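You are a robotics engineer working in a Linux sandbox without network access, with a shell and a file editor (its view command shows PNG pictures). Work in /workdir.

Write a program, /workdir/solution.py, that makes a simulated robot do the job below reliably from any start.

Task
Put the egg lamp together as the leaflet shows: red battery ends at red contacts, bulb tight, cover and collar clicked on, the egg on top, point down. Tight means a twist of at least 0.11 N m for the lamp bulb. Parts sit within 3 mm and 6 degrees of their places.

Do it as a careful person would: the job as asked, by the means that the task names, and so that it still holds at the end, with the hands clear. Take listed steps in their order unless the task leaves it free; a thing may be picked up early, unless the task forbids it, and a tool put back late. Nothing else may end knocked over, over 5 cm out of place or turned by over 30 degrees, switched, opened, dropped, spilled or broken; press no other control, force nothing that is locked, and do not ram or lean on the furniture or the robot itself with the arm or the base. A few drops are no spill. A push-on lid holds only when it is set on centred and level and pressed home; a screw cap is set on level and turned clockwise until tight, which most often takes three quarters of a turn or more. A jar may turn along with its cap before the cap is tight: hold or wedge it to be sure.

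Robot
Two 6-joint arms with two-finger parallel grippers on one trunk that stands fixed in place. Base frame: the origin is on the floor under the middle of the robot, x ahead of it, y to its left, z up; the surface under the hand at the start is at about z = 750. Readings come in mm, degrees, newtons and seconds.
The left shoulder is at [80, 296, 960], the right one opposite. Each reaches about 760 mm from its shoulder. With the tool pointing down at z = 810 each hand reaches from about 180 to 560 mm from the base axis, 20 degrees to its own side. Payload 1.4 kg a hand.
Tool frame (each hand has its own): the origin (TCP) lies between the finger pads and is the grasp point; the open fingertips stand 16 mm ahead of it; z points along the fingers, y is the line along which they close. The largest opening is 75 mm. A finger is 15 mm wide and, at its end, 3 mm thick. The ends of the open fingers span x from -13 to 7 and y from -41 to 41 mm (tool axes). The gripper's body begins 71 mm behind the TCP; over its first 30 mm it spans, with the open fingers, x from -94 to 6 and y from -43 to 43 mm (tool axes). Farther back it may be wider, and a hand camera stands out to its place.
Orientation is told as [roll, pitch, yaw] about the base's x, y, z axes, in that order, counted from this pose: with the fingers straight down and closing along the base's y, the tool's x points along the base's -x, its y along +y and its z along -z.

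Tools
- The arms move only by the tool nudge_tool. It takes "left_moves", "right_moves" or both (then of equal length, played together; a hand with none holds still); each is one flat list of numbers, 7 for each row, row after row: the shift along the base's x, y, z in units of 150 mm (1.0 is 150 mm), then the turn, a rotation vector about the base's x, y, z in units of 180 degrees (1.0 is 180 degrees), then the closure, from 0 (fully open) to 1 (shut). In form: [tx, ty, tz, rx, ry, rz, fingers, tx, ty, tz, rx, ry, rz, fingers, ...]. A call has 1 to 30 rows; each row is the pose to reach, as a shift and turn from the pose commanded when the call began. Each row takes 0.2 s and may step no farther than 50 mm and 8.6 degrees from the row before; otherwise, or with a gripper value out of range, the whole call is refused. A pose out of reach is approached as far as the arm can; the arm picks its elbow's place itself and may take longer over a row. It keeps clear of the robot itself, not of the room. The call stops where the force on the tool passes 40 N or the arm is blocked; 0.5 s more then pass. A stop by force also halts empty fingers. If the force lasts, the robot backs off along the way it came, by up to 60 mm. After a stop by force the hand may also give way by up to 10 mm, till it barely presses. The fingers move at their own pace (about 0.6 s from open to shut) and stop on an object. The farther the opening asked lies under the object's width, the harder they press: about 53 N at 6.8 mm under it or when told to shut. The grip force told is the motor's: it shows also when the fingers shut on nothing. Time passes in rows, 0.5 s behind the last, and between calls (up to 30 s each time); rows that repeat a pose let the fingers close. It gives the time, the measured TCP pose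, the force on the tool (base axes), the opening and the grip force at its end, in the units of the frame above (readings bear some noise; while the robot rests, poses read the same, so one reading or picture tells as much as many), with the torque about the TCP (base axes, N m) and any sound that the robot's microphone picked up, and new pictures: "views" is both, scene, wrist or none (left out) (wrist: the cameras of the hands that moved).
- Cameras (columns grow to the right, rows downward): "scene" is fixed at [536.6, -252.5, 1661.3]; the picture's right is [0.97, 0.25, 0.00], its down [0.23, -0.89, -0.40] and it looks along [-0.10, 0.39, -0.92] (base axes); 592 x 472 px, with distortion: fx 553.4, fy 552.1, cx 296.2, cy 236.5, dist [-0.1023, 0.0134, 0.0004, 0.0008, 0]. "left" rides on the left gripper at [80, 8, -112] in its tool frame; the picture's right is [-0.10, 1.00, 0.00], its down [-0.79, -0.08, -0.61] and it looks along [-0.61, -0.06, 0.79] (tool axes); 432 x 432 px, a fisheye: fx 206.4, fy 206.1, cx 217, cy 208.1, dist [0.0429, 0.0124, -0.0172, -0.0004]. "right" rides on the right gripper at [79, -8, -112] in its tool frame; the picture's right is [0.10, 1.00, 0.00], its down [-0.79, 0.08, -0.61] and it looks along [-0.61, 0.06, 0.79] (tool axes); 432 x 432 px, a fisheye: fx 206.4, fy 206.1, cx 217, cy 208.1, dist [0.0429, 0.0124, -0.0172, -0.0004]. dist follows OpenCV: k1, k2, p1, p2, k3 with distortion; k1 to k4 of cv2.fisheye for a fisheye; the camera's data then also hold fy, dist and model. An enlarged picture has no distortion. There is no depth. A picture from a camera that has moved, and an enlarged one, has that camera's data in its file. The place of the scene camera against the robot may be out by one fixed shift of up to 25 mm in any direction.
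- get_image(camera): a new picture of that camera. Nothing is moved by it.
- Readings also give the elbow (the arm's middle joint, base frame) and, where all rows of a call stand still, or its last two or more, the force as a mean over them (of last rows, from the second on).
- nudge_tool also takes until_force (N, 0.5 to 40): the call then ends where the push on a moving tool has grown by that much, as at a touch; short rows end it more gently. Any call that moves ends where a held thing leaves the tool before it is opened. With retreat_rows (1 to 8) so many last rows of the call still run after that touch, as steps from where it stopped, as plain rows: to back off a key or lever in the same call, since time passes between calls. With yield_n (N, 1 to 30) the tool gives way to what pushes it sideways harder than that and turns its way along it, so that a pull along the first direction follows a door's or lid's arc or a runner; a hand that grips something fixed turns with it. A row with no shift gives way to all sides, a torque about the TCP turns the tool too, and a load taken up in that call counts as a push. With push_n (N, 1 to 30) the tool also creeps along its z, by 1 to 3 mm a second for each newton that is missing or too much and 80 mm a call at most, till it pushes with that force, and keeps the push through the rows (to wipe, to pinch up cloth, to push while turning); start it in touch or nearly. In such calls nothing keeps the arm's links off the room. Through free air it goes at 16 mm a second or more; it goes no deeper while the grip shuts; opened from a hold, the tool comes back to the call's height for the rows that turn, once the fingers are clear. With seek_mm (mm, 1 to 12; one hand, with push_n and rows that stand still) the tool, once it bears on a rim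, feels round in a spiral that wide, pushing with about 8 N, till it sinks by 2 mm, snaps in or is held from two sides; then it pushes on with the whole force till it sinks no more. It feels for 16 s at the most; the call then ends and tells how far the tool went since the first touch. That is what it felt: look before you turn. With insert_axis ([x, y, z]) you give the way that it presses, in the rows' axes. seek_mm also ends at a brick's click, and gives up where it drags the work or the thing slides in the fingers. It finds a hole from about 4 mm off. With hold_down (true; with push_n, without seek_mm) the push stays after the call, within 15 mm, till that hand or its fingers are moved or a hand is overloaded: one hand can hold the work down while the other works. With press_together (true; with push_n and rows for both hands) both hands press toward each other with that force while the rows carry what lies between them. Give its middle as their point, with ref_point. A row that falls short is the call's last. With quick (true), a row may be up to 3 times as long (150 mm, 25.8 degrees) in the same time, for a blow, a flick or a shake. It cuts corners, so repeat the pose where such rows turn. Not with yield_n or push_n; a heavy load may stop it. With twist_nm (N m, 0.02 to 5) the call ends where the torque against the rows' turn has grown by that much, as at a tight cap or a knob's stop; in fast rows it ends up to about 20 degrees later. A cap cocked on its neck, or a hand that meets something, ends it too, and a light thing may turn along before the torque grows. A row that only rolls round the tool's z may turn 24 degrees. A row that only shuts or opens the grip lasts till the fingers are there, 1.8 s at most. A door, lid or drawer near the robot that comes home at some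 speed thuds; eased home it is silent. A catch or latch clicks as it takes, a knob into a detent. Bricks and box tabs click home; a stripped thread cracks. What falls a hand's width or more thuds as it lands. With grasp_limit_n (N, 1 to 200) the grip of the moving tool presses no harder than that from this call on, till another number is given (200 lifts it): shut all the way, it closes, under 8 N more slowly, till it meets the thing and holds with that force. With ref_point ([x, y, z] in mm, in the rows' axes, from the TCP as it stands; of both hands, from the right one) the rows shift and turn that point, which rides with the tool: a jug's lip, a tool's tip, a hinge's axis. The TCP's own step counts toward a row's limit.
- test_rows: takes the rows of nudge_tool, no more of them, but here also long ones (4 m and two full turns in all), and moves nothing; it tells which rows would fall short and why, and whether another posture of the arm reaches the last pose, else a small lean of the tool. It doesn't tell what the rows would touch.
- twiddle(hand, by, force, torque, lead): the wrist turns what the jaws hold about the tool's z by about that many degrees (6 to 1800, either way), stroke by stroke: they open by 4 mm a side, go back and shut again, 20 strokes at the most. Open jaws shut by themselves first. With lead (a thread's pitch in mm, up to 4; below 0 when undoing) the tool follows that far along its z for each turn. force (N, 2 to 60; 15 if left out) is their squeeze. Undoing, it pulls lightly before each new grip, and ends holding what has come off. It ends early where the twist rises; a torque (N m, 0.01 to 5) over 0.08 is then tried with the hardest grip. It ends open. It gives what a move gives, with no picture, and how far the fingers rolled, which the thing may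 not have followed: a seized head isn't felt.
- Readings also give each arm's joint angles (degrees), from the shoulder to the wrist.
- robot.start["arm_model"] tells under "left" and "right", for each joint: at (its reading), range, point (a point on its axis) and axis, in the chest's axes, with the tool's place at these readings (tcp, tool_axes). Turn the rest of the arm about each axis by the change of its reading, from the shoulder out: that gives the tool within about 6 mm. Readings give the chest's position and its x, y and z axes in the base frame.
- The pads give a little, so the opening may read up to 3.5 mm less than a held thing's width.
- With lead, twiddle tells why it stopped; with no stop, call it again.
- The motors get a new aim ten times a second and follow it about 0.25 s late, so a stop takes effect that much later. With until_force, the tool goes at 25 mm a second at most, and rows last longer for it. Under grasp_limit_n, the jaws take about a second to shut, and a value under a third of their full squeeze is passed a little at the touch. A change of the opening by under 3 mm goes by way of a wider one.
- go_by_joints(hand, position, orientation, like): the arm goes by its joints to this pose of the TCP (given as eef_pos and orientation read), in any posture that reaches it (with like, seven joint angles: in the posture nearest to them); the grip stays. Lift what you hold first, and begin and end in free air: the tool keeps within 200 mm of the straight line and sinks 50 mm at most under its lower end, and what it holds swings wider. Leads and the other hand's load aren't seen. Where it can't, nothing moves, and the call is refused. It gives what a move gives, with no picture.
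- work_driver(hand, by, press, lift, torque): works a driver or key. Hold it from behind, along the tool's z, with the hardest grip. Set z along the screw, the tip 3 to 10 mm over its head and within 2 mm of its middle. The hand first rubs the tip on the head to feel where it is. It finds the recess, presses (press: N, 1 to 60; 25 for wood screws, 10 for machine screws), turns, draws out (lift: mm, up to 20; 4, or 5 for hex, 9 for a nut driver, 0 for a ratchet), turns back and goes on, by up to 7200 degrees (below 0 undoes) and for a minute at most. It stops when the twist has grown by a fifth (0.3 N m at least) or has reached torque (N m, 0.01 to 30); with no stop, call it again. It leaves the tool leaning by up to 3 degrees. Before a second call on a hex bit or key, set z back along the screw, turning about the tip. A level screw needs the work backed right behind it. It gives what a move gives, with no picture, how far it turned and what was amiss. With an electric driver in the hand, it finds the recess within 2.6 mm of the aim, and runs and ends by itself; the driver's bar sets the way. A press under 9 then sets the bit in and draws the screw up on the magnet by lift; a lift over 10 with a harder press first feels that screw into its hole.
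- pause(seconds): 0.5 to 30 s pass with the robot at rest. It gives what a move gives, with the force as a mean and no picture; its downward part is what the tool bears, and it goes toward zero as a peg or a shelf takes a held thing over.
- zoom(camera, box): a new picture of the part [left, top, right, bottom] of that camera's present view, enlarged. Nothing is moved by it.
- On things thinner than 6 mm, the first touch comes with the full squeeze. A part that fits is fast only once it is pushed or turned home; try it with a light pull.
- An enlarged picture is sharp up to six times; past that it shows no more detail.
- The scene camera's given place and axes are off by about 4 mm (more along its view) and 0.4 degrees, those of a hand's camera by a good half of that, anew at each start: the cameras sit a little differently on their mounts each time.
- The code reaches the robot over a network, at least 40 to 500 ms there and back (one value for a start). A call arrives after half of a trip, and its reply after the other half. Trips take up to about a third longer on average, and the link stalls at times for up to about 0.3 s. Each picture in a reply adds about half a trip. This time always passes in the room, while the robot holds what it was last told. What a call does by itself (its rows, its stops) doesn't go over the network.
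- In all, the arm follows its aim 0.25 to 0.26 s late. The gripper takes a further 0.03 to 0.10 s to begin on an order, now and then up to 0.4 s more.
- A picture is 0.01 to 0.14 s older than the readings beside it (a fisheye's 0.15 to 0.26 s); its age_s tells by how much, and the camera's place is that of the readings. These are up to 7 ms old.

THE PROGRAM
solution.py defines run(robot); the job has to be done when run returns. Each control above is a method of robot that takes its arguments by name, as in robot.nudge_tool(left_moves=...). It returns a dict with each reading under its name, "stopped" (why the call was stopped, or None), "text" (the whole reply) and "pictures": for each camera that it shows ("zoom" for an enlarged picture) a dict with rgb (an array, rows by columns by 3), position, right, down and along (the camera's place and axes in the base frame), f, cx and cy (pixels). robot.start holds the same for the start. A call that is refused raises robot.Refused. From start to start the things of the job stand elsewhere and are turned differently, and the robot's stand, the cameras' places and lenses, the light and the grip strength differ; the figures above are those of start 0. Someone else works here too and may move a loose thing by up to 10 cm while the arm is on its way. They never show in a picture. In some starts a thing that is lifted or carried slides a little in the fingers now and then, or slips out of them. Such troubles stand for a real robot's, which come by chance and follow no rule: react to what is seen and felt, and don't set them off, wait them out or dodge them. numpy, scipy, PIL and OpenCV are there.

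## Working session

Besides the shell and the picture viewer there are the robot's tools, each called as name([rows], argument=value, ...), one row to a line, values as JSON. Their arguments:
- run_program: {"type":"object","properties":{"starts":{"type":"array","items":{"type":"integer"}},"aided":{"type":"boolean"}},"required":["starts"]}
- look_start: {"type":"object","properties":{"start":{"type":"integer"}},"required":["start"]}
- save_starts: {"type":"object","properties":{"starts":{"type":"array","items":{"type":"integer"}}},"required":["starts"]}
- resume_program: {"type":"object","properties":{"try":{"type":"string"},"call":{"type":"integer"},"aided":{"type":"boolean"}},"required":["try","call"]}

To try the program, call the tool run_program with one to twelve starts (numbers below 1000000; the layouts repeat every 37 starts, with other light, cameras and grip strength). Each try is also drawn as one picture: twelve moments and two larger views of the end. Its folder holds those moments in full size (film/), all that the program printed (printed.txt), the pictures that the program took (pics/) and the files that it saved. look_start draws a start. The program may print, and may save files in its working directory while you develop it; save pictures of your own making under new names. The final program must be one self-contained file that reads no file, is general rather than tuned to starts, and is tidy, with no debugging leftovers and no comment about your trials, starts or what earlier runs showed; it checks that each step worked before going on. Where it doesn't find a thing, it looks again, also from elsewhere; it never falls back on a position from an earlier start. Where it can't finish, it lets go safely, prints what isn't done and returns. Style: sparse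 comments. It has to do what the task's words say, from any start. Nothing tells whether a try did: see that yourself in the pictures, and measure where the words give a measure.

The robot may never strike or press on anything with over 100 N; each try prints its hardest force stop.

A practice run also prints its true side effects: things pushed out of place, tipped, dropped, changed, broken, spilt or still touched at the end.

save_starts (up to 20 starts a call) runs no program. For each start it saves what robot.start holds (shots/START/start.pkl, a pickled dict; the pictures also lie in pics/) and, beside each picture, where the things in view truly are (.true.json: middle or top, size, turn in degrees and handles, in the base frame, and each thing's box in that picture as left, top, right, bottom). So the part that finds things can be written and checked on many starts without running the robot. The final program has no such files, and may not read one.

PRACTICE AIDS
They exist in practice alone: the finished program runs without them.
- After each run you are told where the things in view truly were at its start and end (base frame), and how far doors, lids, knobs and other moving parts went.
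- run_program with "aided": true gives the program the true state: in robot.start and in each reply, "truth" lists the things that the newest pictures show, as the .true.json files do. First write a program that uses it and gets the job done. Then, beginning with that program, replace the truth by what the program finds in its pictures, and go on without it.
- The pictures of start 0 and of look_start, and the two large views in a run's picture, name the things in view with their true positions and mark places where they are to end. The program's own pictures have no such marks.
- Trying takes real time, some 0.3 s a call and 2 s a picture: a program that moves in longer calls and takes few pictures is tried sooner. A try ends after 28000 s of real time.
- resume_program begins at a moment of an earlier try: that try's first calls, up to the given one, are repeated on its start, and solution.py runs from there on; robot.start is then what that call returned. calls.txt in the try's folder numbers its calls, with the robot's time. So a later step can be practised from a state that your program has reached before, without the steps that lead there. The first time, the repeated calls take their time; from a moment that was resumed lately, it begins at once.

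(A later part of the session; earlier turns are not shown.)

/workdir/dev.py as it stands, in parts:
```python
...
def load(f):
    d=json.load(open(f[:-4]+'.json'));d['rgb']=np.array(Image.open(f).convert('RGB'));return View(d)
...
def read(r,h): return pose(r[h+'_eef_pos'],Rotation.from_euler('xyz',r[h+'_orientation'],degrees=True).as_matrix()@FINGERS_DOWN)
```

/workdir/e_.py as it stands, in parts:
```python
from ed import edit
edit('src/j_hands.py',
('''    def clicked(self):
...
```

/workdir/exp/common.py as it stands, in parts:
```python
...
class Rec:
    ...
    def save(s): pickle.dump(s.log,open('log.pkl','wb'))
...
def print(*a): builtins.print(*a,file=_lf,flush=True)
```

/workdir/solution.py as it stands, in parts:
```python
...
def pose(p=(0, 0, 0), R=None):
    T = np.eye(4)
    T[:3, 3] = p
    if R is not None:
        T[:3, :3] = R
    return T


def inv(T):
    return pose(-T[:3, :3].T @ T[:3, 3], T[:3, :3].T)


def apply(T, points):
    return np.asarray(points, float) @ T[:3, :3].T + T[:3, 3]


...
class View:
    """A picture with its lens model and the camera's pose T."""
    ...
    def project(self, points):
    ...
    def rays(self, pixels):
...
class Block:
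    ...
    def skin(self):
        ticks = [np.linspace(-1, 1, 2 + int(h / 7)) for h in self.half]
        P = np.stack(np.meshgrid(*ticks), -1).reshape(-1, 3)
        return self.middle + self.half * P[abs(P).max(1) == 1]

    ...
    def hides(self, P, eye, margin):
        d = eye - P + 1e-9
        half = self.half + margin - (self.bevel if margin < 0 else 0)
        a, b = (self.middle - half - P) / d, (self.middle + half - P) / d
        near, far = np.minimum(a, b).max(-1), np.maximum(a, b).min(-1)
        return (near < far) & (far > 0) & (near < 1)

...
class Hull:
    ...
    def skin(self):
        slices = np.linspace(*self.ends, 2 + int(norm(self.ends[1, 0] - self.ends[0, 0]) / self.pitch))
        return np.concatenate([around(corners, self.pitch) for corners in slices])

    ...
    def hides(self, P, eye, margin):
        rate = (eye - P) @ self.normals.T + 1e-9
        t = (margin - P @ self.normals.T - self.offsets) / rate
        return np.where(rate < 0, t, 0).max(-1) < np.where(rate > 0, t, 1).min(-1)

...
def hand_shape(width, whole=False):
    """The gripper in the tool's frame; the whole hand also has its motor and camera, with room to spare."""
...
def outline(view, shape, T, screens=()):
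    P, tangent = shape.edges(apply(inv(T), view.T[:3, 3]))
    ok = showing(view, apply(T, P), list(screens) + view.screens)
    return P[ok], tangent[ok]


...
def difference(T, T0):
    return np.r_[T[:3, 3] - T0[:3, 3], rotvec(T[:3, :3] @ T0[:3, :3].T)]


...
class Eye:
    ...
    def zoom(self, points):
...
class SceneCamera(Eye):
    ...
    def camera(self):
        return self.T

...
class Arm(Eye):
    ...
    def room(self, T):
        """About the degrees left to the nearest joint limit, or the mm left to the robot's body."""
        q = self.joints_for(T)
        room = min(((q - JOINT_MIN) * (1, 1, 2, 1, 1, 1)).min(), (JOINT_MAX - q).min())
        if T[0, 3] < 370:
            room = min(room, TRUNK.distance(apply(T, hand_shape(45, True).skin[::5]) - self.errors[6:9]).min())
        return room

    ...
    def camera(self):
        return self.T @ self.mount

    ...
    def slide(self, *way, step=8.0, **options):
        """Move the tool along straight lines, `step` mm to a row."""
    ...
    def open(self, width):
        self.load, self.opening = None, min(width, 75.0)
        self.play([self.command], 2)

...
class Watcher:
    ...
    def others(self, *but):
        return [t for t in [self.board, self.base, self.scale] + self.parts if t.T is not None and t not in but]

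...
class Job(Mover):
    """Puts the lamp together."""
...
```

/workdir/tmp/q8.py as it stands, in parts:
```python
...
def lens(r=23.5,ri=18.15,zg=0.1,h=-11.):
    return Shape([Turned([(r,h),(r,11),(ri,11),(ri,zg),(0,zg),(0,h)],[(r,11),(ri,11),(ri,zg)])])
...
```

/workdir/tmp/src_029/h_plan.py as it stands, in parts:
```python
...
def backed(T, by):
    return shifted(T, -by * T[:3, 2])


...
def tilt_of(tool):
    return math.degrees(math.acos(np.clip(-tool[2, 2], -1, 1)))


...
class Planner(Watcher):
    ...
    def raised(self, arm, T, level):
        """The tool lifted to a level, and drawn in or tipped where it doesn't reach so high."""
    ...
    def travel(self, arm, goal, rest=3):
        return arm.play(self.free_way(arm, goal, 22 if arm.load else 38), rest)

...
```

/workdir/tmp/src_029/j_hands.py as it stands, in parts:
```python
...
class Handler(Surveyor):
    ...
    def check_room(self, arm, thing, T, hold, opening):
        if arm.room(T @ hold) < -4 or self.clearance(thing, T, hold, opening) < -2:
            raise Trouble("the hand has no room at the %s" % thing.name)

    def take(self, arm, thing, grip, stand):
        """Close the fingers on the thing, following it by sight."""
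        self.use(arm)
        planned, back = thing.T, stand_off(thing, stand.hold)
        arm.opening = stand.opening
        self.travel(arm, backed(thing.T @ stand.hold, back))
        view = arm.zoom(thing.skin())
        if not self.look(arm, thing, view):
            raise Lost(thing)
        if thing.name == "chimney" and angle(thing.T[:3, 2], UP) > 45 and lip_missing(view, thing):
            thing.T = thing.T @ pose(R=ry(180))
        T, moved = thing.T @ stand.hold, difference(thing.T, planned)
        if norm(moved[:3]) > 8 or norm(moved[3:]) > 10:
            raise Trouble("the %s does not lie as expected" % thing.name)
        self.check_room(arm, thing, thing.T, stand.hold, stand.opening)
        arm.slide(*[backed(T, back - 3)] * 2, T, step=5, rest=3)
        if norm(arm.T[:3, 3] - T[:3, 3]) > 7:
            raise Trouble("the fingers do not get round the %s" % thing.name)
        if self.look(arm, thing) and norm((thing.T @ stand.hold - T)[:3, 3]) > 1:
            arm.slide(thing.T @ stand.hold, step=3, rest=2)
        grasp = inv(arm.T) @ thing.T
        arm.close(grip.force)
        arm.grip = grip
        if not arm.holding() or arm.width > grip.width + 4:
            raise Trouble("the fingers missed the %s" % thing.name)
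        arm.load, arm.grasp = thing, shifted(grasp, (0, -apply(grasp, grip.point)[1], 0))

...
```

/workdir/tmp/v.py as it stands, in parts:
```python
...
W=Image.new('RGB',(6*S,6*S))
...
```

View /workdir/tmp/f244.png

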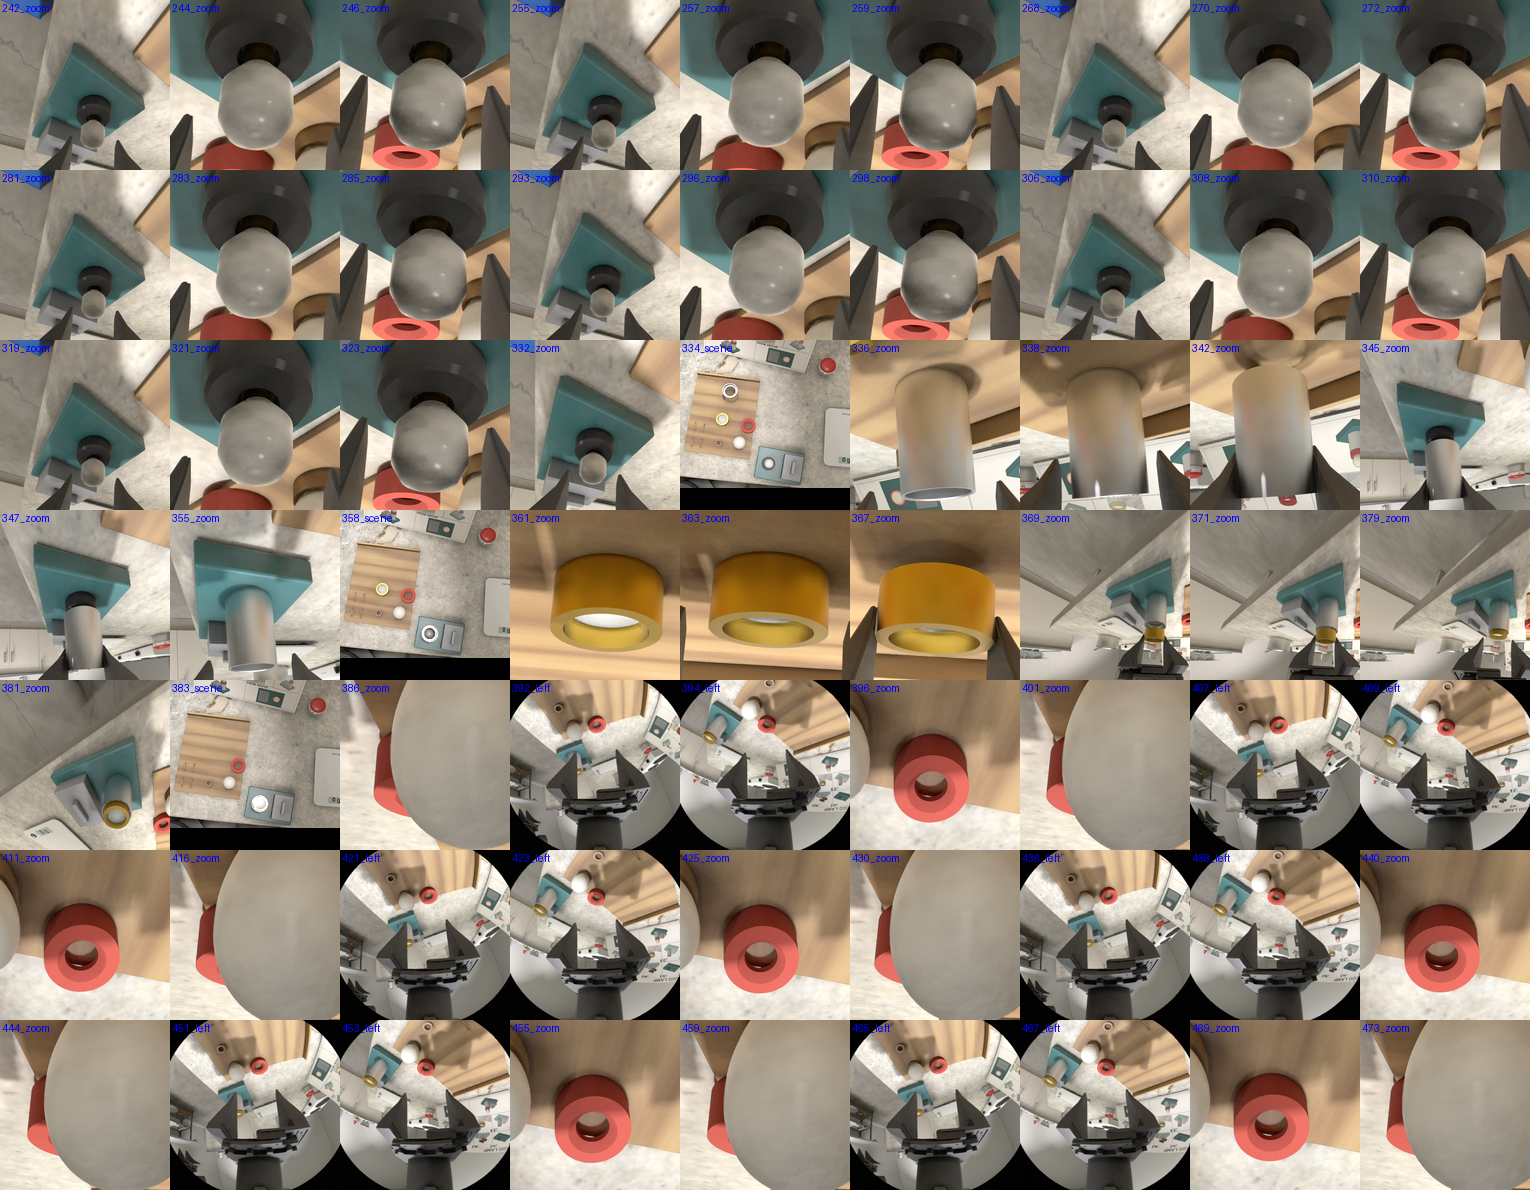

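```bash
cd /workdir && grep -n "def raised" -A38 src/h_plan.py; sed -n 318,334p solution.py; sed -n 369,386p solution.py; sed -n 1054,1081p solution.py; grep -n "self.take(" solution.py; for n in 386 401 396; do tr -d ' \n' < runs/038_start244/pics/${n}_zoom.json; echo; done; ls shots | head -50 | tr '\n' ' '
```

```text
105:    def raised(self, arm, T, level):
106-        """The tool lifted to a level, and drawn in or tipped where it doesn't reach so high."""
107-        T = shifted(T, UP * max(0.0, level - T[2, 3]))
108-        out = rz(heading(arm.name, T[:3, 3]))
109-        for _ in range(30):
110-            q = arm.joints_for(T)
111-            if q[2] < JOINT_MIN[2]:
112-                T = shifted(T, -8 * out[:, 0])
113-            elif abs(q[3]) > JOINT_MAX[3]:
114-                T = stepped(T, np.r_[0, 0, 0, -2 * np.sign(q[3]) * out[:, 1]])
115-        return T
116-
117-    def skin_of(self, arm):
118-        """Points on the hand and on what it holds, in the tool's frame."""
119-        skin = hand_shape(round(max(arm.width, arm.opening)), True).skin
120-        return np.r_[skin, apply(arm.grasp, arm.load.shape.skin)] if arm.load else skin
121-
122-    def free_way(self, arm, goal, step):
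123-        """Readings along the lowest way to the goal that keeps clear of everything."""
124-        skin = self.skin_of(arm)
125-        ends = [(T, self.gap(apply(T, skin), arm.load)) for T in (arm.aim, goal)]
126-
127-        def clear(P):
128-            needed = min([20] + [gap - 1.5 + 0.2 * norm(P[:2, 3] - T[:2, 3]) for T, gap in ends])
129-            return self.gap(apply(P, skin), arm.load) >= needed
130-
131-        for level in np.arange(min(arm.aim[2, 3], goal[2, 3]) - 1, max(goal[2, 3], 1020), 15):
132-            corners = [arm.aim, self.raised(arm, arm.aim, level), self.raised(arm, goal, level), goal]
133-            legs = list(zip(corners, corners[1:]))
134-            if all(clear(arm.true(P)) for A, B in legs for P in arm.swing(A, B, 12)):
135-                break
136-        swings = [arm.swing(A, B, step) for A, B in legs]
137-        return [reading for leg in swings for reading in leg + leg[-1:] * (len(leg) > 1)]
138-
139-    def travel(self, arm, goal, rest=3):
140-        return arm.play(self.free_way(arm, goal, 22 if arm.load else 38), rest)
141-
142-    def viewpoint(self, arm, target, distance, spin=0, tilt=0):
143-        """A high tool pose whose camera sees the target above the fingers."""
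    def distance(self, P):
        P = P - self.at
        rz_ = np.stack([np.hypot(P[..., 0], P[..., 1]), P[..., 2]], -1)
        near = np.clip(rz_, self.low, self.high)
        i = np.round((near - self.low) / self.CELL).astype(int)
        return self.field[i[..., 1], i[..., 0]] + np.linalg.norm(rz_ - near, axis=-1)

    def hides(self, P, eye, margin):
        d = unit(eye - P)
        centre = self.at + UP * (self.low[1] + self.high[1]) / 2
        t = ((centre - P) * d).sum(-1)
        close = np.linalg.norm(P + d * np.maximum(t, 0)[:, None] - centre, axis=-1) < self.span / 2 + 3
        steps = np.maximum(t[close, None] + np.arange(-self.span / 2, self.span / 2, 1.5), 1.0)
        hidden = np.zeros(len(P), bool)
        hidden[close] = (self.distance(P[close, None] + d[close, None] * steps[..., None]) < margin).any(1)
        return hidden

class Shape:
    """Solids and printed lines that move as one; `paints` are colours with points that show them."""

    def __init__(self, solids, lines=(), step=2.0, paints=()):
        self.solids, self.lines, self.step, self.paints = solids, lines, step, paints
        self.skin = np.concatenate([s.skin() for s in solids] or lines)
        self.bounds = Block(self.skin.min(0), self.skin.max(0))

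    def distance(self, P):
        return np.min([s.distance(P) for s in self.solids], axis=0)

    def hides(self, P, eye, margin=-0.3):
        hidden = np.zeros(len(P), bool)
        for s in self.solids:
            hidden[~hidden] = s.hides(P[~hidden], eye, margin)
        return hidden

    def edges(self, eye, coarser=1.0):
    def __init__(self, robot):
        self.belief, self.scene, self.sounds = Belief(), SceneCamera(robot), []
        self.left, self.right = Arm(robot, "left", self.sounds), Arm(robot, "right", self.sounds)
        self.board, self.base, self.scale = Thing("board"), Thing("base"), Thing("scale")
        self.parts = [Thing(n) for n in ("collar", "battery", "battery", "lens", "cover", "chimney", "egg", "bulb")]
        self.mounted, self.fixed = {}, []
        self.redness = {1: 0.0, -1: 0.0}
        self.table_edge = None
        self.belief.reset(self.scene, spread(10, 0.4))
        for arm in (self.left, self.right):
            self.belief.reset(arm, Arm.UNKNOWN)

    def others(self, *but):
        return [t for t in [self.board, self.base, self.scale] + self.parts if t.T is not None and t not in but]

    def loose(self):
        return [part for part in self.parts if part not in self.mounted]

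    def gap(self, points, *ignored):
        """The least distance from the points to the table and the things, up to 30 mm."""
        least = min(30.0, points[:, 2].min() - TABLE)
        for thing in self.others(*ignored):
            local = apply(inv(thing.T), points)
            local = local[thing.shape.bounds.distance(local) < least]
            if len(local):
                least = min(least, thing.shape.distance(local).min())
        return least

1626:        self.take(arm, thing, way.grip, way.pick)
1738:            self.take(arm, bulb, GRIPS["bulb"][0], stand)
1835:                self.take(arm, base, grip, stand)
{"position":[469.8,-63.1,847.6],"right":[-0.6161,0.7786,-0.1194],"down":[0.1149,0.2389,0.9642],"along":[0.7792,0.5804,-0.2366],"f":934.3,"cx":220.9,"cy":455.1,"age_s":0.246}
{"position":[465.1,-65.1,845.5],"right":[-0.6355,0.7597,-0.1378],"down":[0.0873,0.248,0.9648],"along":[0.7672,0.6012,-0.224],"f":912.6,"cx":220.5,"cy":450.2,"age_s":0.249}
{"position":[461.7,118.8,973.2],"right":[0.6151,0.785,0.0742],"down":[0.2542,-0.2864,0.9238],"along":[0.7464,-0.5493,-0.3758],"f":748.0,"cx":197.3,"cy":695.2,"age_s":0.183}
0 1 10 11 12 13 14 15 16 17 18 19 2 3 4 5 6 7 8 9 
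```

```bash
cd /workdir && cp -r src tmp/src_038 && python3 - <<'E'
def sub(p,old,new):
    s=open(p).read();assert s.count(old)==1,(p,old);open(p,'w').write(s.replace(old,new))
sub('src/h_plan.py','''    def viewpoint(self, arm, target, distance, spin=0, tilt=0):
''','''    def lookout(self, arm, thing, T):
        """The tool pose, raised where other parts would hide the thing from the hand's camera."""
        def hidden(tool):
            eye = (tool @ arm.mount)[:3, 3]
            return np.any([other.shape.hides(apply(inv(other.T), thing.skin()), apply(inv(other.T), eye))
                           for other in self.others(thing, self.board, self.base)], axis=0).mean()

        if hidden(T) < 0.5:
            return T
        return min((self.raised(arm, T, T[2, 3] + by) for by in range(0, 100, 15)), key=lambda P: max(hidden(P), 0.2))

    def viewpoint(self, arm, target, distance, spin=0, tilt=0):
''')
sub('src/j_hands.py','''        self.travel(arm, backed(thing.T @ stand.hold, back))
        view = arm.zoom(thing.skin())
''','''        near = backed(thing.T @ stand.hold, back)
        lookout = self.lookout(arm, thing, near)
        self.travel(arm, lookout)
        view = arm.zoom(thing.skin())
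''')
sub('src/j_hands.py','''        self.check_room(arm, thing, thing.T, stand.hold, stand.opening)
        arm.slide(*[backed(T, back - 3)]''','''        self.check_room(arm, thing, thing.T, stand.hold, stand.opening)
        if lookout is not near:
            self.travel(arm, backed(T, back))
        arm.slide(*[backed(T, back - 3)]''')
E
./mk.sh final && awk 'length>120' solution.py | wc -l && diff tmp/final_038.py solution.py; cat > tmp/lk.py <<'E'
import sys,pickle,json,numpy as np,time,types
sys.path.insert(0,'.')
import solution as S
np.set_printoptions(precision=1,suppress=True)
r=types.SimpleNamespace(start=pickle.load(open('shots/0/start.pkl','rb')))
j=S.Job(r);a=j.right;N={p.name:p for p in j.parts}
c=json.load(open('runs/038_start244/pics/386_zoom.json'));c['rgb']=np.zeros((432,432,3));v=S.View(c)
# collar and egg placed in this picture's own frame
N['collar'].T=S.pose(v.T[:3,3]+172*v.rays(np.array([[225.,240]]))[0]);N['egg'].T=S.pose(N['collar'].T[:3,3]+(-67,-30,21))
print(N['collar'].T[:3,3],'egg px',v.project(N['egg'].T[:3,3][None]))
T=v.T@S.inv(a.mount);t=time.time();L=j.lookout(a,N['collar'],T)
print('tilt',S.tilt_of(T),'rise',S.difference(L,T),'room',a.room(T),a.room(L),time.time()-t)
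a.lens.T=L@a.mount;a.lens.screens=[(S.hand_shape(70),L)]
print('px',a.lens.project(N['collar'].T[:3,3][None]),'outline',len(S.outline(a.lens,N['collar'].shape,N['collar'].T,[(N['egg'].shape,N['egg'].T)])[0]),len(S.outline(a.lens,N['collar'].shape,N['collar'].T)[0]))
E
python3 tmp/lk.py
```

```text
0
1389a1390,1400
>     def lookout(self, arm, thing, T):
>         """The tool pose, raised where other parts would hide the thing from the hand's camera."""
>         def hidden(tool):
>             eye = (tool @ arm.mount)[:3, 3]
>             return np.any([other.shape.hides(apply(inv(other.T), thing.skin()), apply(inv(other.T), eye))
>                            for other in self.others(thing, self.board, self.base)], axis=0).mean()
> 
>         if hidden(T) < 0.5:
>             return T
>         return min((self.raised(arm, T, T[2, 3] + by) for by in range(0, 100, 15)), key=lambda P: max(hidden(P), 0.2))
> 
1595c1606,1608
<         self.travel(arm, backed(thing.T @ stand.hold, back))
---
>         near = backed(thing.T @ stand.hold, back)
>         lookout = self.lookout(arm, thing, near)
>         self.travel(arm, lookout)
1604a1618,1619
>         if lookout is not near:
>             self.travel(arm, backed(T, back))
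[595.5  25.5 770.6] egg px [[383.1 121.6]]
tilt 39.01927602983982 rise [ 0.  0. 60.  0.  0.  0.] room 46.33226140376796 32.307460445319165 0.012515544891357422
px [[225.3 106.6]] outline 173 210
```

```bash
cd /workdir && cp solution.py tmp/final_039.py && cp -r src tmp/src_039
```

```text
(no output)
```

run_program(starts=[244,248,249,250,251,252,253,254,255,256,257,258])

```text
start 244: the program ran to its end; ended at 1036 s after 412 calls; force stops 0; side effects: none; picture: runs/039_start244/film.png
truly, at the start (base frame, mm): egg lamp base middle [720.0, -93.0, 774.0], turned 77.0 degrees; battery middle [408.0, 105.0, 774.0], turned -47.0 degrees; battery middle [451.0, 146.0, 774.0], turned -47.0 degrees; lamp chimney middle [622.0, 165.0, 797.0], turned 19.0 degrees; lens middle [537.0, 110.0, 769.0], turned -47.0 degrees; white duck egg middle [475.0, -78.0, 781.0], turned 24.0 degrees; battery cover middle [516.0, 260.0, 784.0], turned -100.0 degrees; lamp bulb middle [440.0, 38.0, 784.0], turned -176.0 degrees; rubber collar middle [598.0, 32.0, 769.0], turned 60.0 degrees; lamp parts board middle [548.0, 128.0, 765.0], turned -47.0 degrees
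truly, at the end (base frame, mm): egg lamp base middle [585.0, -145.0, 774.0], turned 92.0 degrees; battery middle [564.0, -188.0, 793.0], turned -87.0 degrees; battery middle [609.0, -185.0, 793.0], turned 92.0 degrees; lamp chimney middle [584.0, -104.0, 817.0], turned -29.0 degrees; lens middle [583.0, -104.0, 856.0], turned -72.0 degrees; white duck egg middle [584.0, -104.0, 897.0], turned 36.0 degrees; battery cover middle [587.0, -187.0, 804.0], turned -88.0 degrees; lamp bulb middle [583.0, -103.0, 808.0], turned -16.0 degrees; rubber collar middle [584.0, -104.0, 868.0], turned 9.0 degrees; wide aluminium pot middle [257.0, 805.0, 838.0], turned -45.0 degrees; boiled egg middle [411.0, 786.0, 840.0], turned -44.0 degrees
truly, parts that move: kitchen scale tare button slides from 0 (shut) to 2 (open) mm: -0 at the start, -0 to -0 on the way, -0 at the end; timer dial turns from 0 (shut) to 355 (open) degrees: 0 at the start, 0 to 0 on the way, 0 at the end
The lamp is put together.

start 248: the program ran to its end; ended at 686 s after 300 calls; force stops 0; side effects: none; picture: runs/039_start248/film.png
truly, at the start (base frame, mm): egg lamp base middle [680.0, -93.0, 774.0], turned -169.0 degrees; battery middle [303.0, 2.0, 774.0], turned -40.0 degrees; battery middle [342.0, 48.0, 774.0], turned -40.0 degrees; lamp chimney middle [473.0, 131.0, 797.0], turned -27.0 degrees; lens middle [451.0, 38.0, 769.0], turned -131.0 degrees; white duck egg middle [436.0, -88.0, 790.0], turned -40.0 degrees; battery cover middle [397.0, 241.0, 781.0], turned 16.0 degrees; lamp bulb middle [372.0, -47.0, 784.0], turned -40.0 degrees; rubber collar middle [497.0, -16.0, 769.0], turned -40.0 degrees; lamp parts board middle [440.0, 40.0, 765.0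], turned -40.0 degrees
truly, at the end (base frame, mm): egg lamp base middle [531.0, -222.0, 774.0], turned 131.0 degrees; battery middle [575.0, -238.0, 793.0], turned 131.0 degrees; battery middle [542.0, -268.0, 793.0], turned -49.0 degrees; lamp chimney middle [504.0, -190.0, 817.0], turned -62.0 degrees; lens middle [503.0, -190.0, 856.0], turned -137.0 degrees; white duck egg middle [504.0, -190.0, 897.0], turned -56.0 degrees; battery cover middle [559.0, -253.0, 804.0], turned -49.0 degrees; lamp bulb middle [504.0, -190.0, 808.0], turned 116.0 degrees; rubber collar middle [504.0, -190.0, 868.0], turned -46.0 degrees; boiled egg middle [155.0, 621.0, 860.0], turned -56.0 degrees; boiled egg middle [181.0, 657.0, 857.0], turned -151.0 degrees; boiled egg middle [271.0, 688.0, 853.0], turned 164.0 degrees; boiled egg middle [140.0, 675.0, 850.0], turned -52.0 degrees; partly peeled egg middle [230.0, 737.0, 884.0], turned 32.0 degrees; boiled egg middle [299.0, 727.0, 850.0], turned -144.0 degrees; boiled egg middle [103.0, 706.0, 850.0], turned 30.0 degrees
truly, parts that move: timer dial turns from 0 (shut) to 355 (open) degrees: 0 at the start, 0 to 0 on the way, 0 at the end; kitchen scale tare button slides from 0 (shut) to 2 (open) mm: -0 at the start, -0 to -0 on the way, -0 at the end
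The lamp is put together.

start 249: the program ran to its end; ended at 876 s after 345 calls; force stops 0; side effects: none; picture: runs/039_start249/film.png
truly, at the start (base frame, mm): egg lamp base middle [671.0, -136.0, 774.0], turned 141.0 degrees; battery middle [288.0, -17.0, 774.0], turned -46.0 degrees; battery middle [331.0, 25.0, 774.0], turned -46.0 degrees; lamp chimney middle [488.0, 95.0, 797.0], turned -95.0 degrees; lens middle [440.0, 12.0, 769.0], turned -121.0 degrees; white duck egg middle [468.0, -151.0, 781.0], turned -122.0 degrees; battery cover middle [376.0, 177.0, 781.0], turned -83.0 degrees; lamp bulb middle [380.0, -62.0, 784.0], turned 110.0 degrees; rubber collar middle [480.0, -53.0, 769.0], turned -46.0 degrees; lamp parts board middle [428.0, 8.0, 765.0], turned -46.0 degrees
truly, at the end (base frame, mm): egg lamp base middle [534.0, -228.0, 774.0], turned 127.0 degrees; lamp chimney middle [508.0, -194.0, 817.0], turned -129.0 degrees; lens middle [508.0, -195.0, 856.0], turned -150.0 degrees; white duck egg middle [508.0, -194.0, 897.0], turned -117.0 degrees; battery cover middle [559.0, -261.0, 804.0], turned 127.0 degrees; lamp bulb middle [508.0, -194.0, 808.0], turned -124.0 degrees; rubber collar middle [508.0, -194.0, 868.0], turned -39.0 degrees; boiled egg middle [201.0, 618.0, 851.0], turned -171.0 degrees; boiled egg middle [155.0, 621.0, 860.0], turned -56.0 degrees; partly peeled egg middle [230.0, 737.0, 884.0], turned 32.0 degrees; wide aluminium pot middle [186.0, 734.0, 838.0], turned -45.0 degrees; speckled boiled egg middle [290.0, 779.0, 860.0], turned 127.0 degrees; boiled egg middle [160.0, 849.0, 849.0], turned -136.0 degrees
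truly, parts that move: kitchen scale tare button slides from 0 (shut) to 2 (open) mm: -0 at the start, -0 to -0 on the way, -0 at the end; timer dial turns from 0 (shut) to 355 (open) degrees: 0 at the start, 0 to 0 on the way, 0 at the end
The lamp is put together.

start 250: the program ran to its end; ended at 696 s after 293 calls; force stops 0; side effects: none; picture: runs/039_start250/film.png
truly, at the start (base frame, mm): egg lamp base middle [550.0, -89.0, 774.0], turned -97.0 degrees; battery middle [247.0, 85.0, 774.0], turned -40.0 degrees; battery middle [285.0, 132.0, 774.0], turned -40.0 degrees; lamp chimney middle [444.0, 196.0, 797.0], turned -57.0 degrees; lens middle [374.0, 106.0, 769.0], turned -40.0 degrees; white duck egg middle [338.0, -38.0, 789.0], turned -174.0 degrees; battery cover middle [327.0, 221.0, 784.0], turned 131.0 degrees; lamp bulb middle [313.0, 71.0, 784.0], turned 106.0 degrees; rubber collar middle [442.0, 70.0, 769.0], turned -40.0 degrees; lamp parts board middle [383.0, 125.0, 765.0], turned -40.0 degrees
truly, at the end (base frame, mm): egg lamp base middle [501.0, -117.0, 774.0], turned -119.0 degrees; battery middle [541.0, -91.0, 793.0], turned 61.0 degrees; battery middle [502.0, -70.0, 793.0], turned -119.0 degrees; lamp chimney middle [480.0, -153.0, 817.0], turned -93.0 degrees; lens middle [480.0, -153.0, 856.0], turned -72.0 degrees; white duck egg middle [480.0, -153.0, 897.0], turned 159.0 degrees; battery cover middle [521.0, -80.0, 804.0], turned 61.0 degrees; lamp bulb middle [480.0, -153.0, 807.0], turned -113.0 degrees; rubber collar middle [480.0, -153.0, 868.0], turned -45.0 degrees; boiled egg middle [84.0, 692.0, 860.0], turned -56.0 degrees; boiled egg middle [201.0, 759.0, 853.0], turned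 164.0 degrees; boiled egg middle [228.0, 797.0, 850.0], turned -144.0 degrees; boiled egg middle [70.0, 746.0, 850.0], turned -52.0 degrees; boiled egg middle [-10.0, 710.0, 848.0], turned 171.0 degrees; wide aluminium pot middle [116.0, 804.0, 838.0], turned -45.0 degrees; speckled boiled egg middle [219.0, 850.0, 860.0], turned 127.0 degrees
truly, parts that move: timer dial turns from 0 (shut) to 355 (open) degrees: 0 at the start, 0 to 0 on the way, 0 at the end
The lamp is put together.

start 251: the program ran to its end; ended at 830 s after 374 calls; force stops 0; side effects: none; picture: runs/039_start251/film.png
truly, at the start (base frame, mm): egg lamp base middle [696.0, -80.0, 774.0], turned 27.0 degrees; battery middle [344.0, 14.0, 774.0], turned -39.0 degrees; battery middle [382.0, 60.0, 774.0], turned -39.0 degrees; lamp chimney middle [545.0, 112.0, 797.0], turned 22.0 degrees; lens middle [472.0, 36.0, 769.0], turned -39.0 degrees; white duck egg middle [479.0, -74.0, 790.0], turned -39.0 degrees; battery cover middle [408.0, 225.0, 781.0], turned 12.0 degrees; lamp bulb middle [394.0, -36.0, 784.0], turned -21.0 degrees; rubber collar middle [539.0, 0.0, 769.0], turned -39.0 degrees; lamp parts board middle [480.0, 55.0, 765.0], turned -39.0 degrees
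truly, at the end (base frame, mm): egg lamp base middle [577.0, -211.0, 774.0], turned 134.0 degrees; battery middle [591.0, -257.0, 793.0], turned -46.0 degrees; battery middle [621.0, -226.0, 793.0], turned 134.0 degrees; lamp chimney middle [548.0, -181.0, 817.0], turned -24.0 degrees; lens middle [548.0, -182.0, 856.0], turned -59.0 degrees; white duck egg middle [548.0, -181.0, 897.0], turned -73.0 degrees; battery cover middle [606.0, -241.0, 804.0], turned -46.0 degrees; lamp bulb middle [548.0, -181.0, 808.0], turned 119.0 degrees; rubber collar middle [548.0, -181.0, 868.0], turned -34.0 degrees; partly peeled egg middle [265.0, 772.0, 884.0], turned 32.0 degrees; wide aluminium pot middle [222.0, 769.0, 838.0], turned -45.0 degrees; speckled boiled egg middle [325.0, 815.0, 860.0], turned 127.0 degrees
truly, parts that move: kitchen scale tare button slides from 0 (shut) to 2 (open) mm: -0 at the start, -0 to -0 on the way, -0 at the end; timer dial turns from 0 (shut) to 355 (open) degrees: 0 at the start, 0 to 0 on the way, 0 at the end
The lamp is put together.

start 252: the program ran to its end; ended at 691 s after 282 calls; force stops 0; side effects: none; picture: runs/039_start252/film.png
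truly, at the start (base frame, mm): egg lamp base middle [603.0, 24.0, 774.0], turned 68.0 degrees; battery middle [277.0, 168.0, 774.0], turned -46.0 degrees; battery middle [320.0, 210.0, 774.0], turned -46.0 degrees; lamp chimney middle [561.0, 169.0, 797.0], turned 141.0 degrees; lens middle [406.0, 174.0, 769.0], turned -46.0 degrees; white duck egg middle [382.0, 30.0, 789.0], turned 164.0 degrees; battery cover middle [407.0, 446.0, 776.0], turned 156.0 degrees; lamp bulb middle [322.0, 100.0, 784.0], turned -92.0 degrees; rubber collar middle [468.0, 130.0, 769.0], turned -46.0 degrees; lamp parts board middle [417.0, 191.0, 765.0], turned -46.0 degrees
truly, at the end (base frame, mm): egg lamp base middle [497.0, -55.0, 774.0], turned 133.0 degrees; battery middle [510.0, -100.0, 793.0], turned -47.0 degrees; battery middle [543.0, -71.0, 793.0], turned 133.0 degrees; lamp chimney middle [469.0, -24.0, 817.0], turned 112.0 degrees; lens middle [469.0, -24.0, 856.0], turned -69.0 degrees; white duck egg middle [469.0, -24.0, 897.0], turned 132.0 degrees; battery cover middle [526.0, -85.0, 804.0], turned 133.0 degrees; lamp bulb middle [469.0, -24.0, 808.0], turned 66.0 degrees; rubber collar middle [469.0, -24.0, 868.0], turned -92.0 degrees; boiled egg middle [221.0, 769.0, 841.0], turned -8.0 degrees; boiled egg middle [258.0, 794.0, 842.0], turned -144.0 degrees; lamp parts board middle [417.0, 192.0, 765.0], turned -47.0 degrees
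truly, parts that move: timer dial turns from 0 (shut) to 355 (open) degrees: 0 at the start, 0 to 0 on the way, 0 at the end; kitchen scale tare button slides from 0 (shut) to 2 (open) mm: -0 at the start, -0 to -0 on the way, -0 at the end
The lamp is put together.

start 253: the program ran to its end; ended at 819 s after 321 calls; force stops 0; side effects: none; picture: runs/039_start253/film.png
truly, at the start (base frame, mm): egg lamp base middle [606.0, -48.0, 774.0], turned -153.0 degrees; battery middle [278.0, 63.0, 774.0], turned -41.0 degrees; battery middle [318.0, 108.0, 774.0], turned -41.0 degrees; lamp chimney middle [451.0, 179.0, 797.0], turned 74.0 degrees; lens middle [390.0, 74.0, 769.0], turned -140.0 degrees; white duck egg middle [409.0, -30.0, 790.0], turned -41.0 degrees; battery cover middle [341.0, 260.0, 781.0], turned 176.0 degrees; lamp bulb middle [305.0, 2.0, 784.0], turned -2.0 degrees; rubber collar middle [472.0, 41.0, 769.0], turned -41.0 degrees; lamp parts board middle [415.0, 98.0, 765.0], turned -41.0 degrees; egg lamp leaflet middle [676.0, 240.0, 883.0], turned -47.0 degrees
truly, at the end (base frame, mm): egg lamp base middle [504.0, -171.0, 774.0], turned 136.0 degrees; battery middle [549.0, -184.0, 793.0], turned 137.0 degrees; battery middle [519.0, -215.0, 793.0], turned -44.0 degrees; lamp chimney middle [474.0, -143.0, 817.0], turned 35.0 degrees; lens middle [474.0, -143.0, 856.0], turned -168.0 degrees; white duck egg middle [474.0, -143.0, 897.0], turned -57.0 degrees; battery cover middle [535.0, -200.0, 804.0], turned 136.0 degrees; lamp bulb middle [474.0, -142.0, 808.0], turned 149.0 degrees; rubber collar middle [474.0, -143.0, 868.0], turned -36.0 degrees; boiled egg middle [84.0, 692.0, 860.0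], turned -56.0 degrees; boiled egg middle [200.0, 759.0, 853.0], turned 164.0 degrees; boiled egg middle [228.0, 797.0, 850.0], turned -144.0 degrees; boiled egg middle [185.0, 817.0, 848.0], turned 152.0 degrees; wide aluminium pot middle [115.0, 805.0, 838.0], turned -45.0 degrees; speckled boiled egg middle [218.0, 850.0, 860.0], turned 127.0 degrees; boiled egg middle [32.0, 777.0, 850.0], turned 30.0 degrees
truly, parts that move: timer dial turns from 0 (shut) to 355 (open) degrees: 0 at the start, 0 to 0 on the way, 0 at the end; kitchen scale tare button slides from 0 (shut) to 2 (open) mm: -0 at the start, -0 to -0 on the way, -0 at the end
The lamp is put together.

start 254: the program ran to its end; ended at 721 s after 322 calls; force stops 0; side effects: none; picture: runs/039_start254/film.png
truly, at the start (base frame, mm): egg lamp base middle [697.0, -17.0, 774.0], turned -21.0 degrees; battery middle [320.0, 72.0, 774.0], turned -45.0 degrees; battery middle [363.0, 115.0, 774.0], turned -45.0 degrees; lamp chimney middle [569.0, 160.0, 797.0], turned -46.0 degrees; lens middle [339.0, 219.0, 761.0], turned -69.0 degrees; white duck egg middle [445.0, -28.0, 790.0], turned -45.0 degrees; battery cover middle [481.0, 197.0, 784.0], turned -37.0 degrees; lamp bulb middle [380.0, -52.0, 776.0], turned -130.0 degrees; rubber collar middle [513.0, 39.0, 769.0], turned -45.0 degrees; lamp parts board middle [460.0, 99.0, 765.0], turned -45.0 degrees
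truly, at the end (base frame, mm): egg lamp base middle [520.0, -159.0, 774.0], turned 127.0 degrees; battery middle [529.0, -206.0, 793.0], turned -53.0 degrees; battery middle [563.0, -178.0, 793.0], turned 127.0 degrees; lamp chimney middle [495.0, -126.0, 817.0], turned -89.0 degrees; lens middle [495.0, -126.0, 856.0], turned -110.0 degrees; white duck egg middle [495.0, -126.0, 897.0], turned -59.0 degrees; battery cover middle [546.0, -193.0, 804.0], turned 127.0 degrees; lamp bulb middle [495.0, -125.0, 808.0], turned 38.0 degrees; rubber collar middle [495.0, -126.0, 868.0], turned -58.0 degrees; partly peeled egg middle [230.0, 807.0, 884.0], turned 32.0 degrees; wide aluminium pot middle [186.0, 804.0, 838.0], turned -45.0 degrees; speckled boiled egg middle [290.0, 850.0, 860.0], turned 127.0 degrees
truly, parts that move: timer dial turns from 0 (shut) to 355 (open) degrees: 0 at the start, 0 to 0 on the way, 0 at the end; kitchen scale tare button slides from 0 (shut) to 2 (open) mm: -0 at the start, -0 to -0 on the way, -0 at the end
The lamp is put together.

start 255: the program ran to its end; ended at 674 s after 285 calls; force stops 0; side effects: none; picture: runs/039_start255/film.png
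truly, at the start (base frame, mm): egg lamp base middle [634.0, 6.0, 774.0], turned 52.0 degrees; battery middle [292.0, 128.0, 774.0], turned -52.0 degrees; battery middle [339.0, 165.0, 774.0], turned -52.0 degrees; lamp chimney middle [550.0, 128.0, 797.0], turned -52.0 degrees; lens middle [522.0, 206.0, 769.0], turned 69.0 degrees; white duck egg middle [405.0, 13.0, 790.0], turned -52.0 degrees; battery cover middle [385.0, 243.0, 784.0], turned 31.0 degrees; lamp bulb middle [363.0, 99.0, 784.0], turned 107.0 degrees; rubber collar middle [475.0, 61.0, 769.0], turned 2.0 degrees; lamp parts board middle [434.0, 138.0, 765.0], turned -52.0 degrees; egg lamp leaflet middle [718.0, 290.0, 883.0], turned -40.0 degrees
truly, at the end (base frame, mm): egg lamp base middle [483.0, -107.0, 774.0], turned 123.0 degrees; battery middle [487.0, -155.0, 793.0], turned -57.0 degrees; battery middle [524.0, -129.0, 793.0], turned 123.0 degrees; lamp chimney middle [460.0, -72.0, 817.0], turned -73.0 degrees; lens middle [459.0, -72.0, 856.0], turned 30.0 degrees; white duck egg middle [460.0, -72.0, 897.0], turned -69.0 degrees; battery cover middle [506.0, -142.0, 804.0], turned -57.0 degrees; lamp bulb middle [460.0, -71.0, 808.0], turned -101.0 degrees; rubber collar middle [460.0, -72.0, 868.0], turned 10.0 degrees; partly peeled egg middle [194.0, 843.0, 884.0], turned 32.0 degrees; lamp parts board middle [434.0, 138.0, 765.0], turned -52.0 degrees; wide aluminium pot middle [151.0, 840.0, 838.0], turned -45.0 degrees
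truly, parts that move: timer dial turns from 0 (shut) to 355 (open) degrees: 0 at the start, 0 to 0 on the way, 0 at the end; kitchen scale tare button slides from 0 (shut) to 2 (open) mm: -0 at the start, -0 to -0 on the way, -0 at the end
The lamp is put together.

start 256: the program ran to its end; ended at 827 s after 328 calls; force stops 0; side effects: none; picture: runs/039_start256/film.png
truly, at the start (base frame, mm): egg lamp base middle [714.0, -107.0, 774.0], turned -117.0 degrees; battery middle [292.0, 4.0, 774.0], turned -33.0 degrees; battery middle [325.0, 54.0, 774.0], turned -33.0 degrees; lamp chimney middle [562.0, 14.0, 794.0], turned -58.0 degrees; lens middle [476.0, 120.0, 769.0], turned 150.0 degrees; white duck egg middle [418.0, -30.0, 789.0], turned 89.0 degrees; battery cover middle [315.0, 183.0, 781.0], turned 105.0 degrees; lamp bulb middle [334.0, -54.0, 784.0], turned 162.0 degrees; rubber collar middle [460.0, 42.0, 769.0], turned -125.0 degrees; lamp parts board middle [424.0, 58.0, 765.0], turned -33.0 degrees
truly, at the end (base frame, mm): egg lamp base middle [516.0, -167.0, 774.0], turned -119.0 degrees; lamp chimney middle [496.0, -204.0, 817.0], turned -52.0 degrees; lens middle [496.0, -205.0, 856.0], turned 114.0 degrees; white duck egg middle [496.0, -204.0, 897.0], turned 65.0 degrees; battery cover middle [537.0, -130.0, 804.0], turned 62.0 degrees; rubber collar middle [496.0, -204.0, 868.0], turned -159.0 degrees; boiled egg middle [256.0, 592.0, 841.0], turned -8.0 degrees; partly peeled egg middle [229.0, 737.0, 884.0], turned 32.0 degrees; wide aluminium pot middle [186.0, 734.0, 838.0], turned -45.0 degrees; speckled boiled egg middle [289.0, 779.0, 860.0], turned 127.0 degrees
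truly, parts that move: timer dial turns from 0 (shut) to 355 (open) degrees: 0 at the start, 0 to 0 on the way, 0 at the end; kitchen scale tare button slides from 0 (shut) to 2 (open) mm: -0 at the start, -0 to -0 on the way, -0 at the end
The lamp is put together.

start 257: the program ran to its end; ended at 961 s after 402 calls; force stops 0; side effects: none; picture: runs/039_start257/film.png
truly, at the start (base frame, mm): egg lamp base middle [723.0, -24.0, 774.0], turned 48.0 degrees; battery middle [384.0, 106.0, 774.0], turned -40.0 degrees; battery middle [422.0, 152.0, 774.0], turned -40.0 degrees; lamp chimney middle [632.0, 177.0, 797.0], turned 55.0 degrees; lens middle [543.0, 156.0, 769.0], turned -35.0 degrees; white duck egg middle [445.0, -46.0, 781.0], turned -145.0 degrees; battery cover middle [423.0, 266.0, 781.0], turned -99.0 degrees; lamp bulb middle [418.0, 35.0, 784.0], turned 174.0 degrees; rubber collar middle [598.0, 66.0, 769.0], turned 164.0 degrees; lamp parts board middle [520.0, 145.0, 765.0], turned -40.0 degrees
truly, at the end (base frame, mm): egg lamp base middle [579.0, -142.0, 774.0], turned 120.0 degrees; battery middle [580.0, -189.0, 793.0], turned -60.0 degrees; battery middle [618.0, -167.0, 793.0], turned 120.0 degrees; lamp chimney middle [558.0, -106.0, 817.0], turned 29.0 degrees; lens middle [558.0, -106.0, 856.0], turned -62.0 degrees; white duck egg middle [558.0, -106.0, 897.0], turned -155.0 degrees; battery cover middle [600.0, -178.0, 804.0], turned -60.0 degrees; lamp bulb middle [558.0, -105.0, 808.0], turned -42.0 degrees; rubber collar middle [558.0, -106.0, 868.0], turned 132.0 degrees; boiled egg middle [260.0, 774.0, 857.0], turned 115.0 degrees; partly peeled egg middle [265.0, 843.0, 884.0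], turned 32.0 degrees; wide aluminium pot middle [222.0, 840.0, 838.0], turned -45.0 degrees
truly, parts that move: timer dial turns from 0 (shut) to 355 (open) degrees: 0 at the start, 0 to 0 on the way, 0 at the end; kitchen scale tare button slides from 0 (shut) to 2 (open) mm: -0 at the start, -0 to -0 on the way, -0 at the end
The lamp is put together.

start 258: the program ran to its end; ended at 835 s after 353 calls; force stops 0; side effects: none; picture: runs/039_start258/film.png
truly, at the start (base frame, mm): egg lamp base middle [663.0, -164.0, 774.0], turned -157.0 degrees; battery middle [334.0, -19.0, 774.0], turned -33.0 degrees; battery middle [367.0, 31.0, 774.0], turned -33.0 degrees; lamp chimney middle [546.0, 122.0, 797.0], turned -121.0 degrees; lens middle [431.0, 110.0, 769.0], turned -143.0 degrees; white duck egg middle [447.0, -116.0, 789.0], turned -152.0 degrees; battery cover middle [341.0, 156.0, 780.0], turned -158.0 degrees; lamp bulb middle [392.0, -30.0, 784.0], turned -125.0 degrees; rubber collar middle [529.0, -12.0, 769.0], turned -33.0 degrees; lamp parts board middle [465.0, 36.0, 765.0], turned -33.0 degrees
truly, at the end (base frame, mm): egg lamp base middle [560.0, -250.0, 774.0], turned 132.0 degrees; battery middle [571.0, -295.0, 793.0], turned -48.0 degrees; battery middle [604.0, -265.0, 793.0], turned 132.0 degrees; lamp chimney middle [532.0, -220.0, 817.0], turned -174.0 degrees; lens middle [531.0, -220.0, 856.0], turned 178.0 degrees; white duck egg middle [532.0, -220.0, 897.0], turned -161.0 degrees; battery cover middle [588.0, -281.0, 804.0], turned 133.0 degrees; lamp bulb middle [531.0, -219.0, 808.0], turned 26.0 degrees; rubber collar middle [532.0, -220.0, 868.0], turned -55.0 degrees;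 wide aluminium pot middle [186.0, 734.0, 838.0], turned -45.0 degrees; speckled boiled egg middle [289.0, 779.0, 860.0], turned 127.0 degrees; boiled egg middle [266.0, 814.0, 849.0], turned 51.0 degrees
truly, parts that move: timer dial turns from 0 (shut) to 355 (open) degrees: 0 at the start, 0 to 0 on the way, 0 at the end; kitchen scale tare button slides from 0 (shut) to 2 (open) mm: -0 at the start, -0 to -0 on the way, -0 at the end
The lamp is put together.
```

```bash
cd /workdir && cat > tmp/x.py <<'E'
import sys,glob,os
from PIL import Image, ImageDraw
import numpy as np
def br(im):
    a=np.array(im.convert('RGB'))/1.;a=(np.clip(a/np.percentile(a,99.5),0,1)**.7*255).astype(np.uint8);return Image.fromarray(a)
rows=[]
for d in sorted(glob.glob(f'runs/{sys.argv[1]}_start*')):
    P=sorted(glob.glob(d+'/pics/*.png'))[3:];C=[l.split() for l in open(d+'/calls.txt')]
    sh=[int(c[0]) for c in C if c[3] in('zoom','get_image')];m=dict(zip(sh,P))
    g=[i for i,c in enumerate(C) if c[3]=='go_by_joints']
    for a,b in zip(g,g[1:]):
        if b-a<=6 and all(c[3]=='nudge_tool' for c in C[a+1:b]):
            s=max(i for i in range(a) if C[i][3] in('zoom','get_image'))
            e=min([i for i in range(b,len(C)) if C[i][3] in('zoom','get_image')]+[len(C)-1])
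            print(d[-3:],' '.join((os.path.basename(m[int(c[0])])[:-4] if int(c[0]) in m else '%s:%s%.1f'%(c[0],c[3][0],float(c[1])-float(p[1]))) for p,c in zip(C[s-1:e],C[s:e+1])))
            k=P.index(m[int(C[s][0])]);rows.append((d,P[k-3:k+5]))
    if d[-3:] in sys.argv[2:]:
        k=[i for i,p in enumerate(P) if 'scene' in p][-2];rows.append((d,P[k:k+8]))
S=170;W=Image.new('RGB',(8*S,max(1,len(rows))*S))
for i,(d,ps) in enumerate(rows):
    for k,p in enumerate(ps):
        im=Image.open(p)
        if 'scene' in p: im=im.crop((140,100,460,380))
        f=S/max(im.size);im=br(im).resize((int(im.width*f),int(im.height*f)),Image.LANCZOS);ImageDraw.Draw(im).text((2,2),d[-3:]+' '+os.path.basename(p)[:-4],fill='blue');W.paste(im,(k*S,i*S))
W.save(f'tmp/rec_{sys.argv[1]}.png')
E
python3 tmp/x.py 039 244; python3 tmp/v.py 039 >/dev/null; mv tmp/a.png tmp/end_039.png
```

```text
249 189_zoom 159:n1.6 160:g0.9 161:g0.9 162:n32.7 195_zoom
249 282_zoom 245:g1.2 246:g0.9 247:n6.5 248:n5.4 287_left
253 120_zoom 96:n2.1 97:g1.0 98:g1.0 99:n6.9 100:n1.6 101:n4.1 128_left
256 233_zoom 197:n2.8 198:n1.6 199:n1.3 200:n2.6 201:g0.9 202:g1.0 203:n3.0 241_right
256 304_zoom 265:n3.0 266:n1.5 267:n1.6 268:n2.5 269:g1.0 270:g1.0 271:n5.9 272:n5.6 314_left
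258 175_zoom 144:n1.6 145:g0.9 146:n1.4 147:g0.8 148:n5.4 182_zoom
258 266_zoom 228:n1.9 229:g0.8 230:g0.9 231:n18.8 272_zoom
258 314_zoom 273:n1.6 274:g0.9 275:n1.4 276:g0.8 277:n4.8 320_zoom
258 364_zoom 321:n1.6 322:g0.9 323:g0.8 324:n5.9 369_zoom
```

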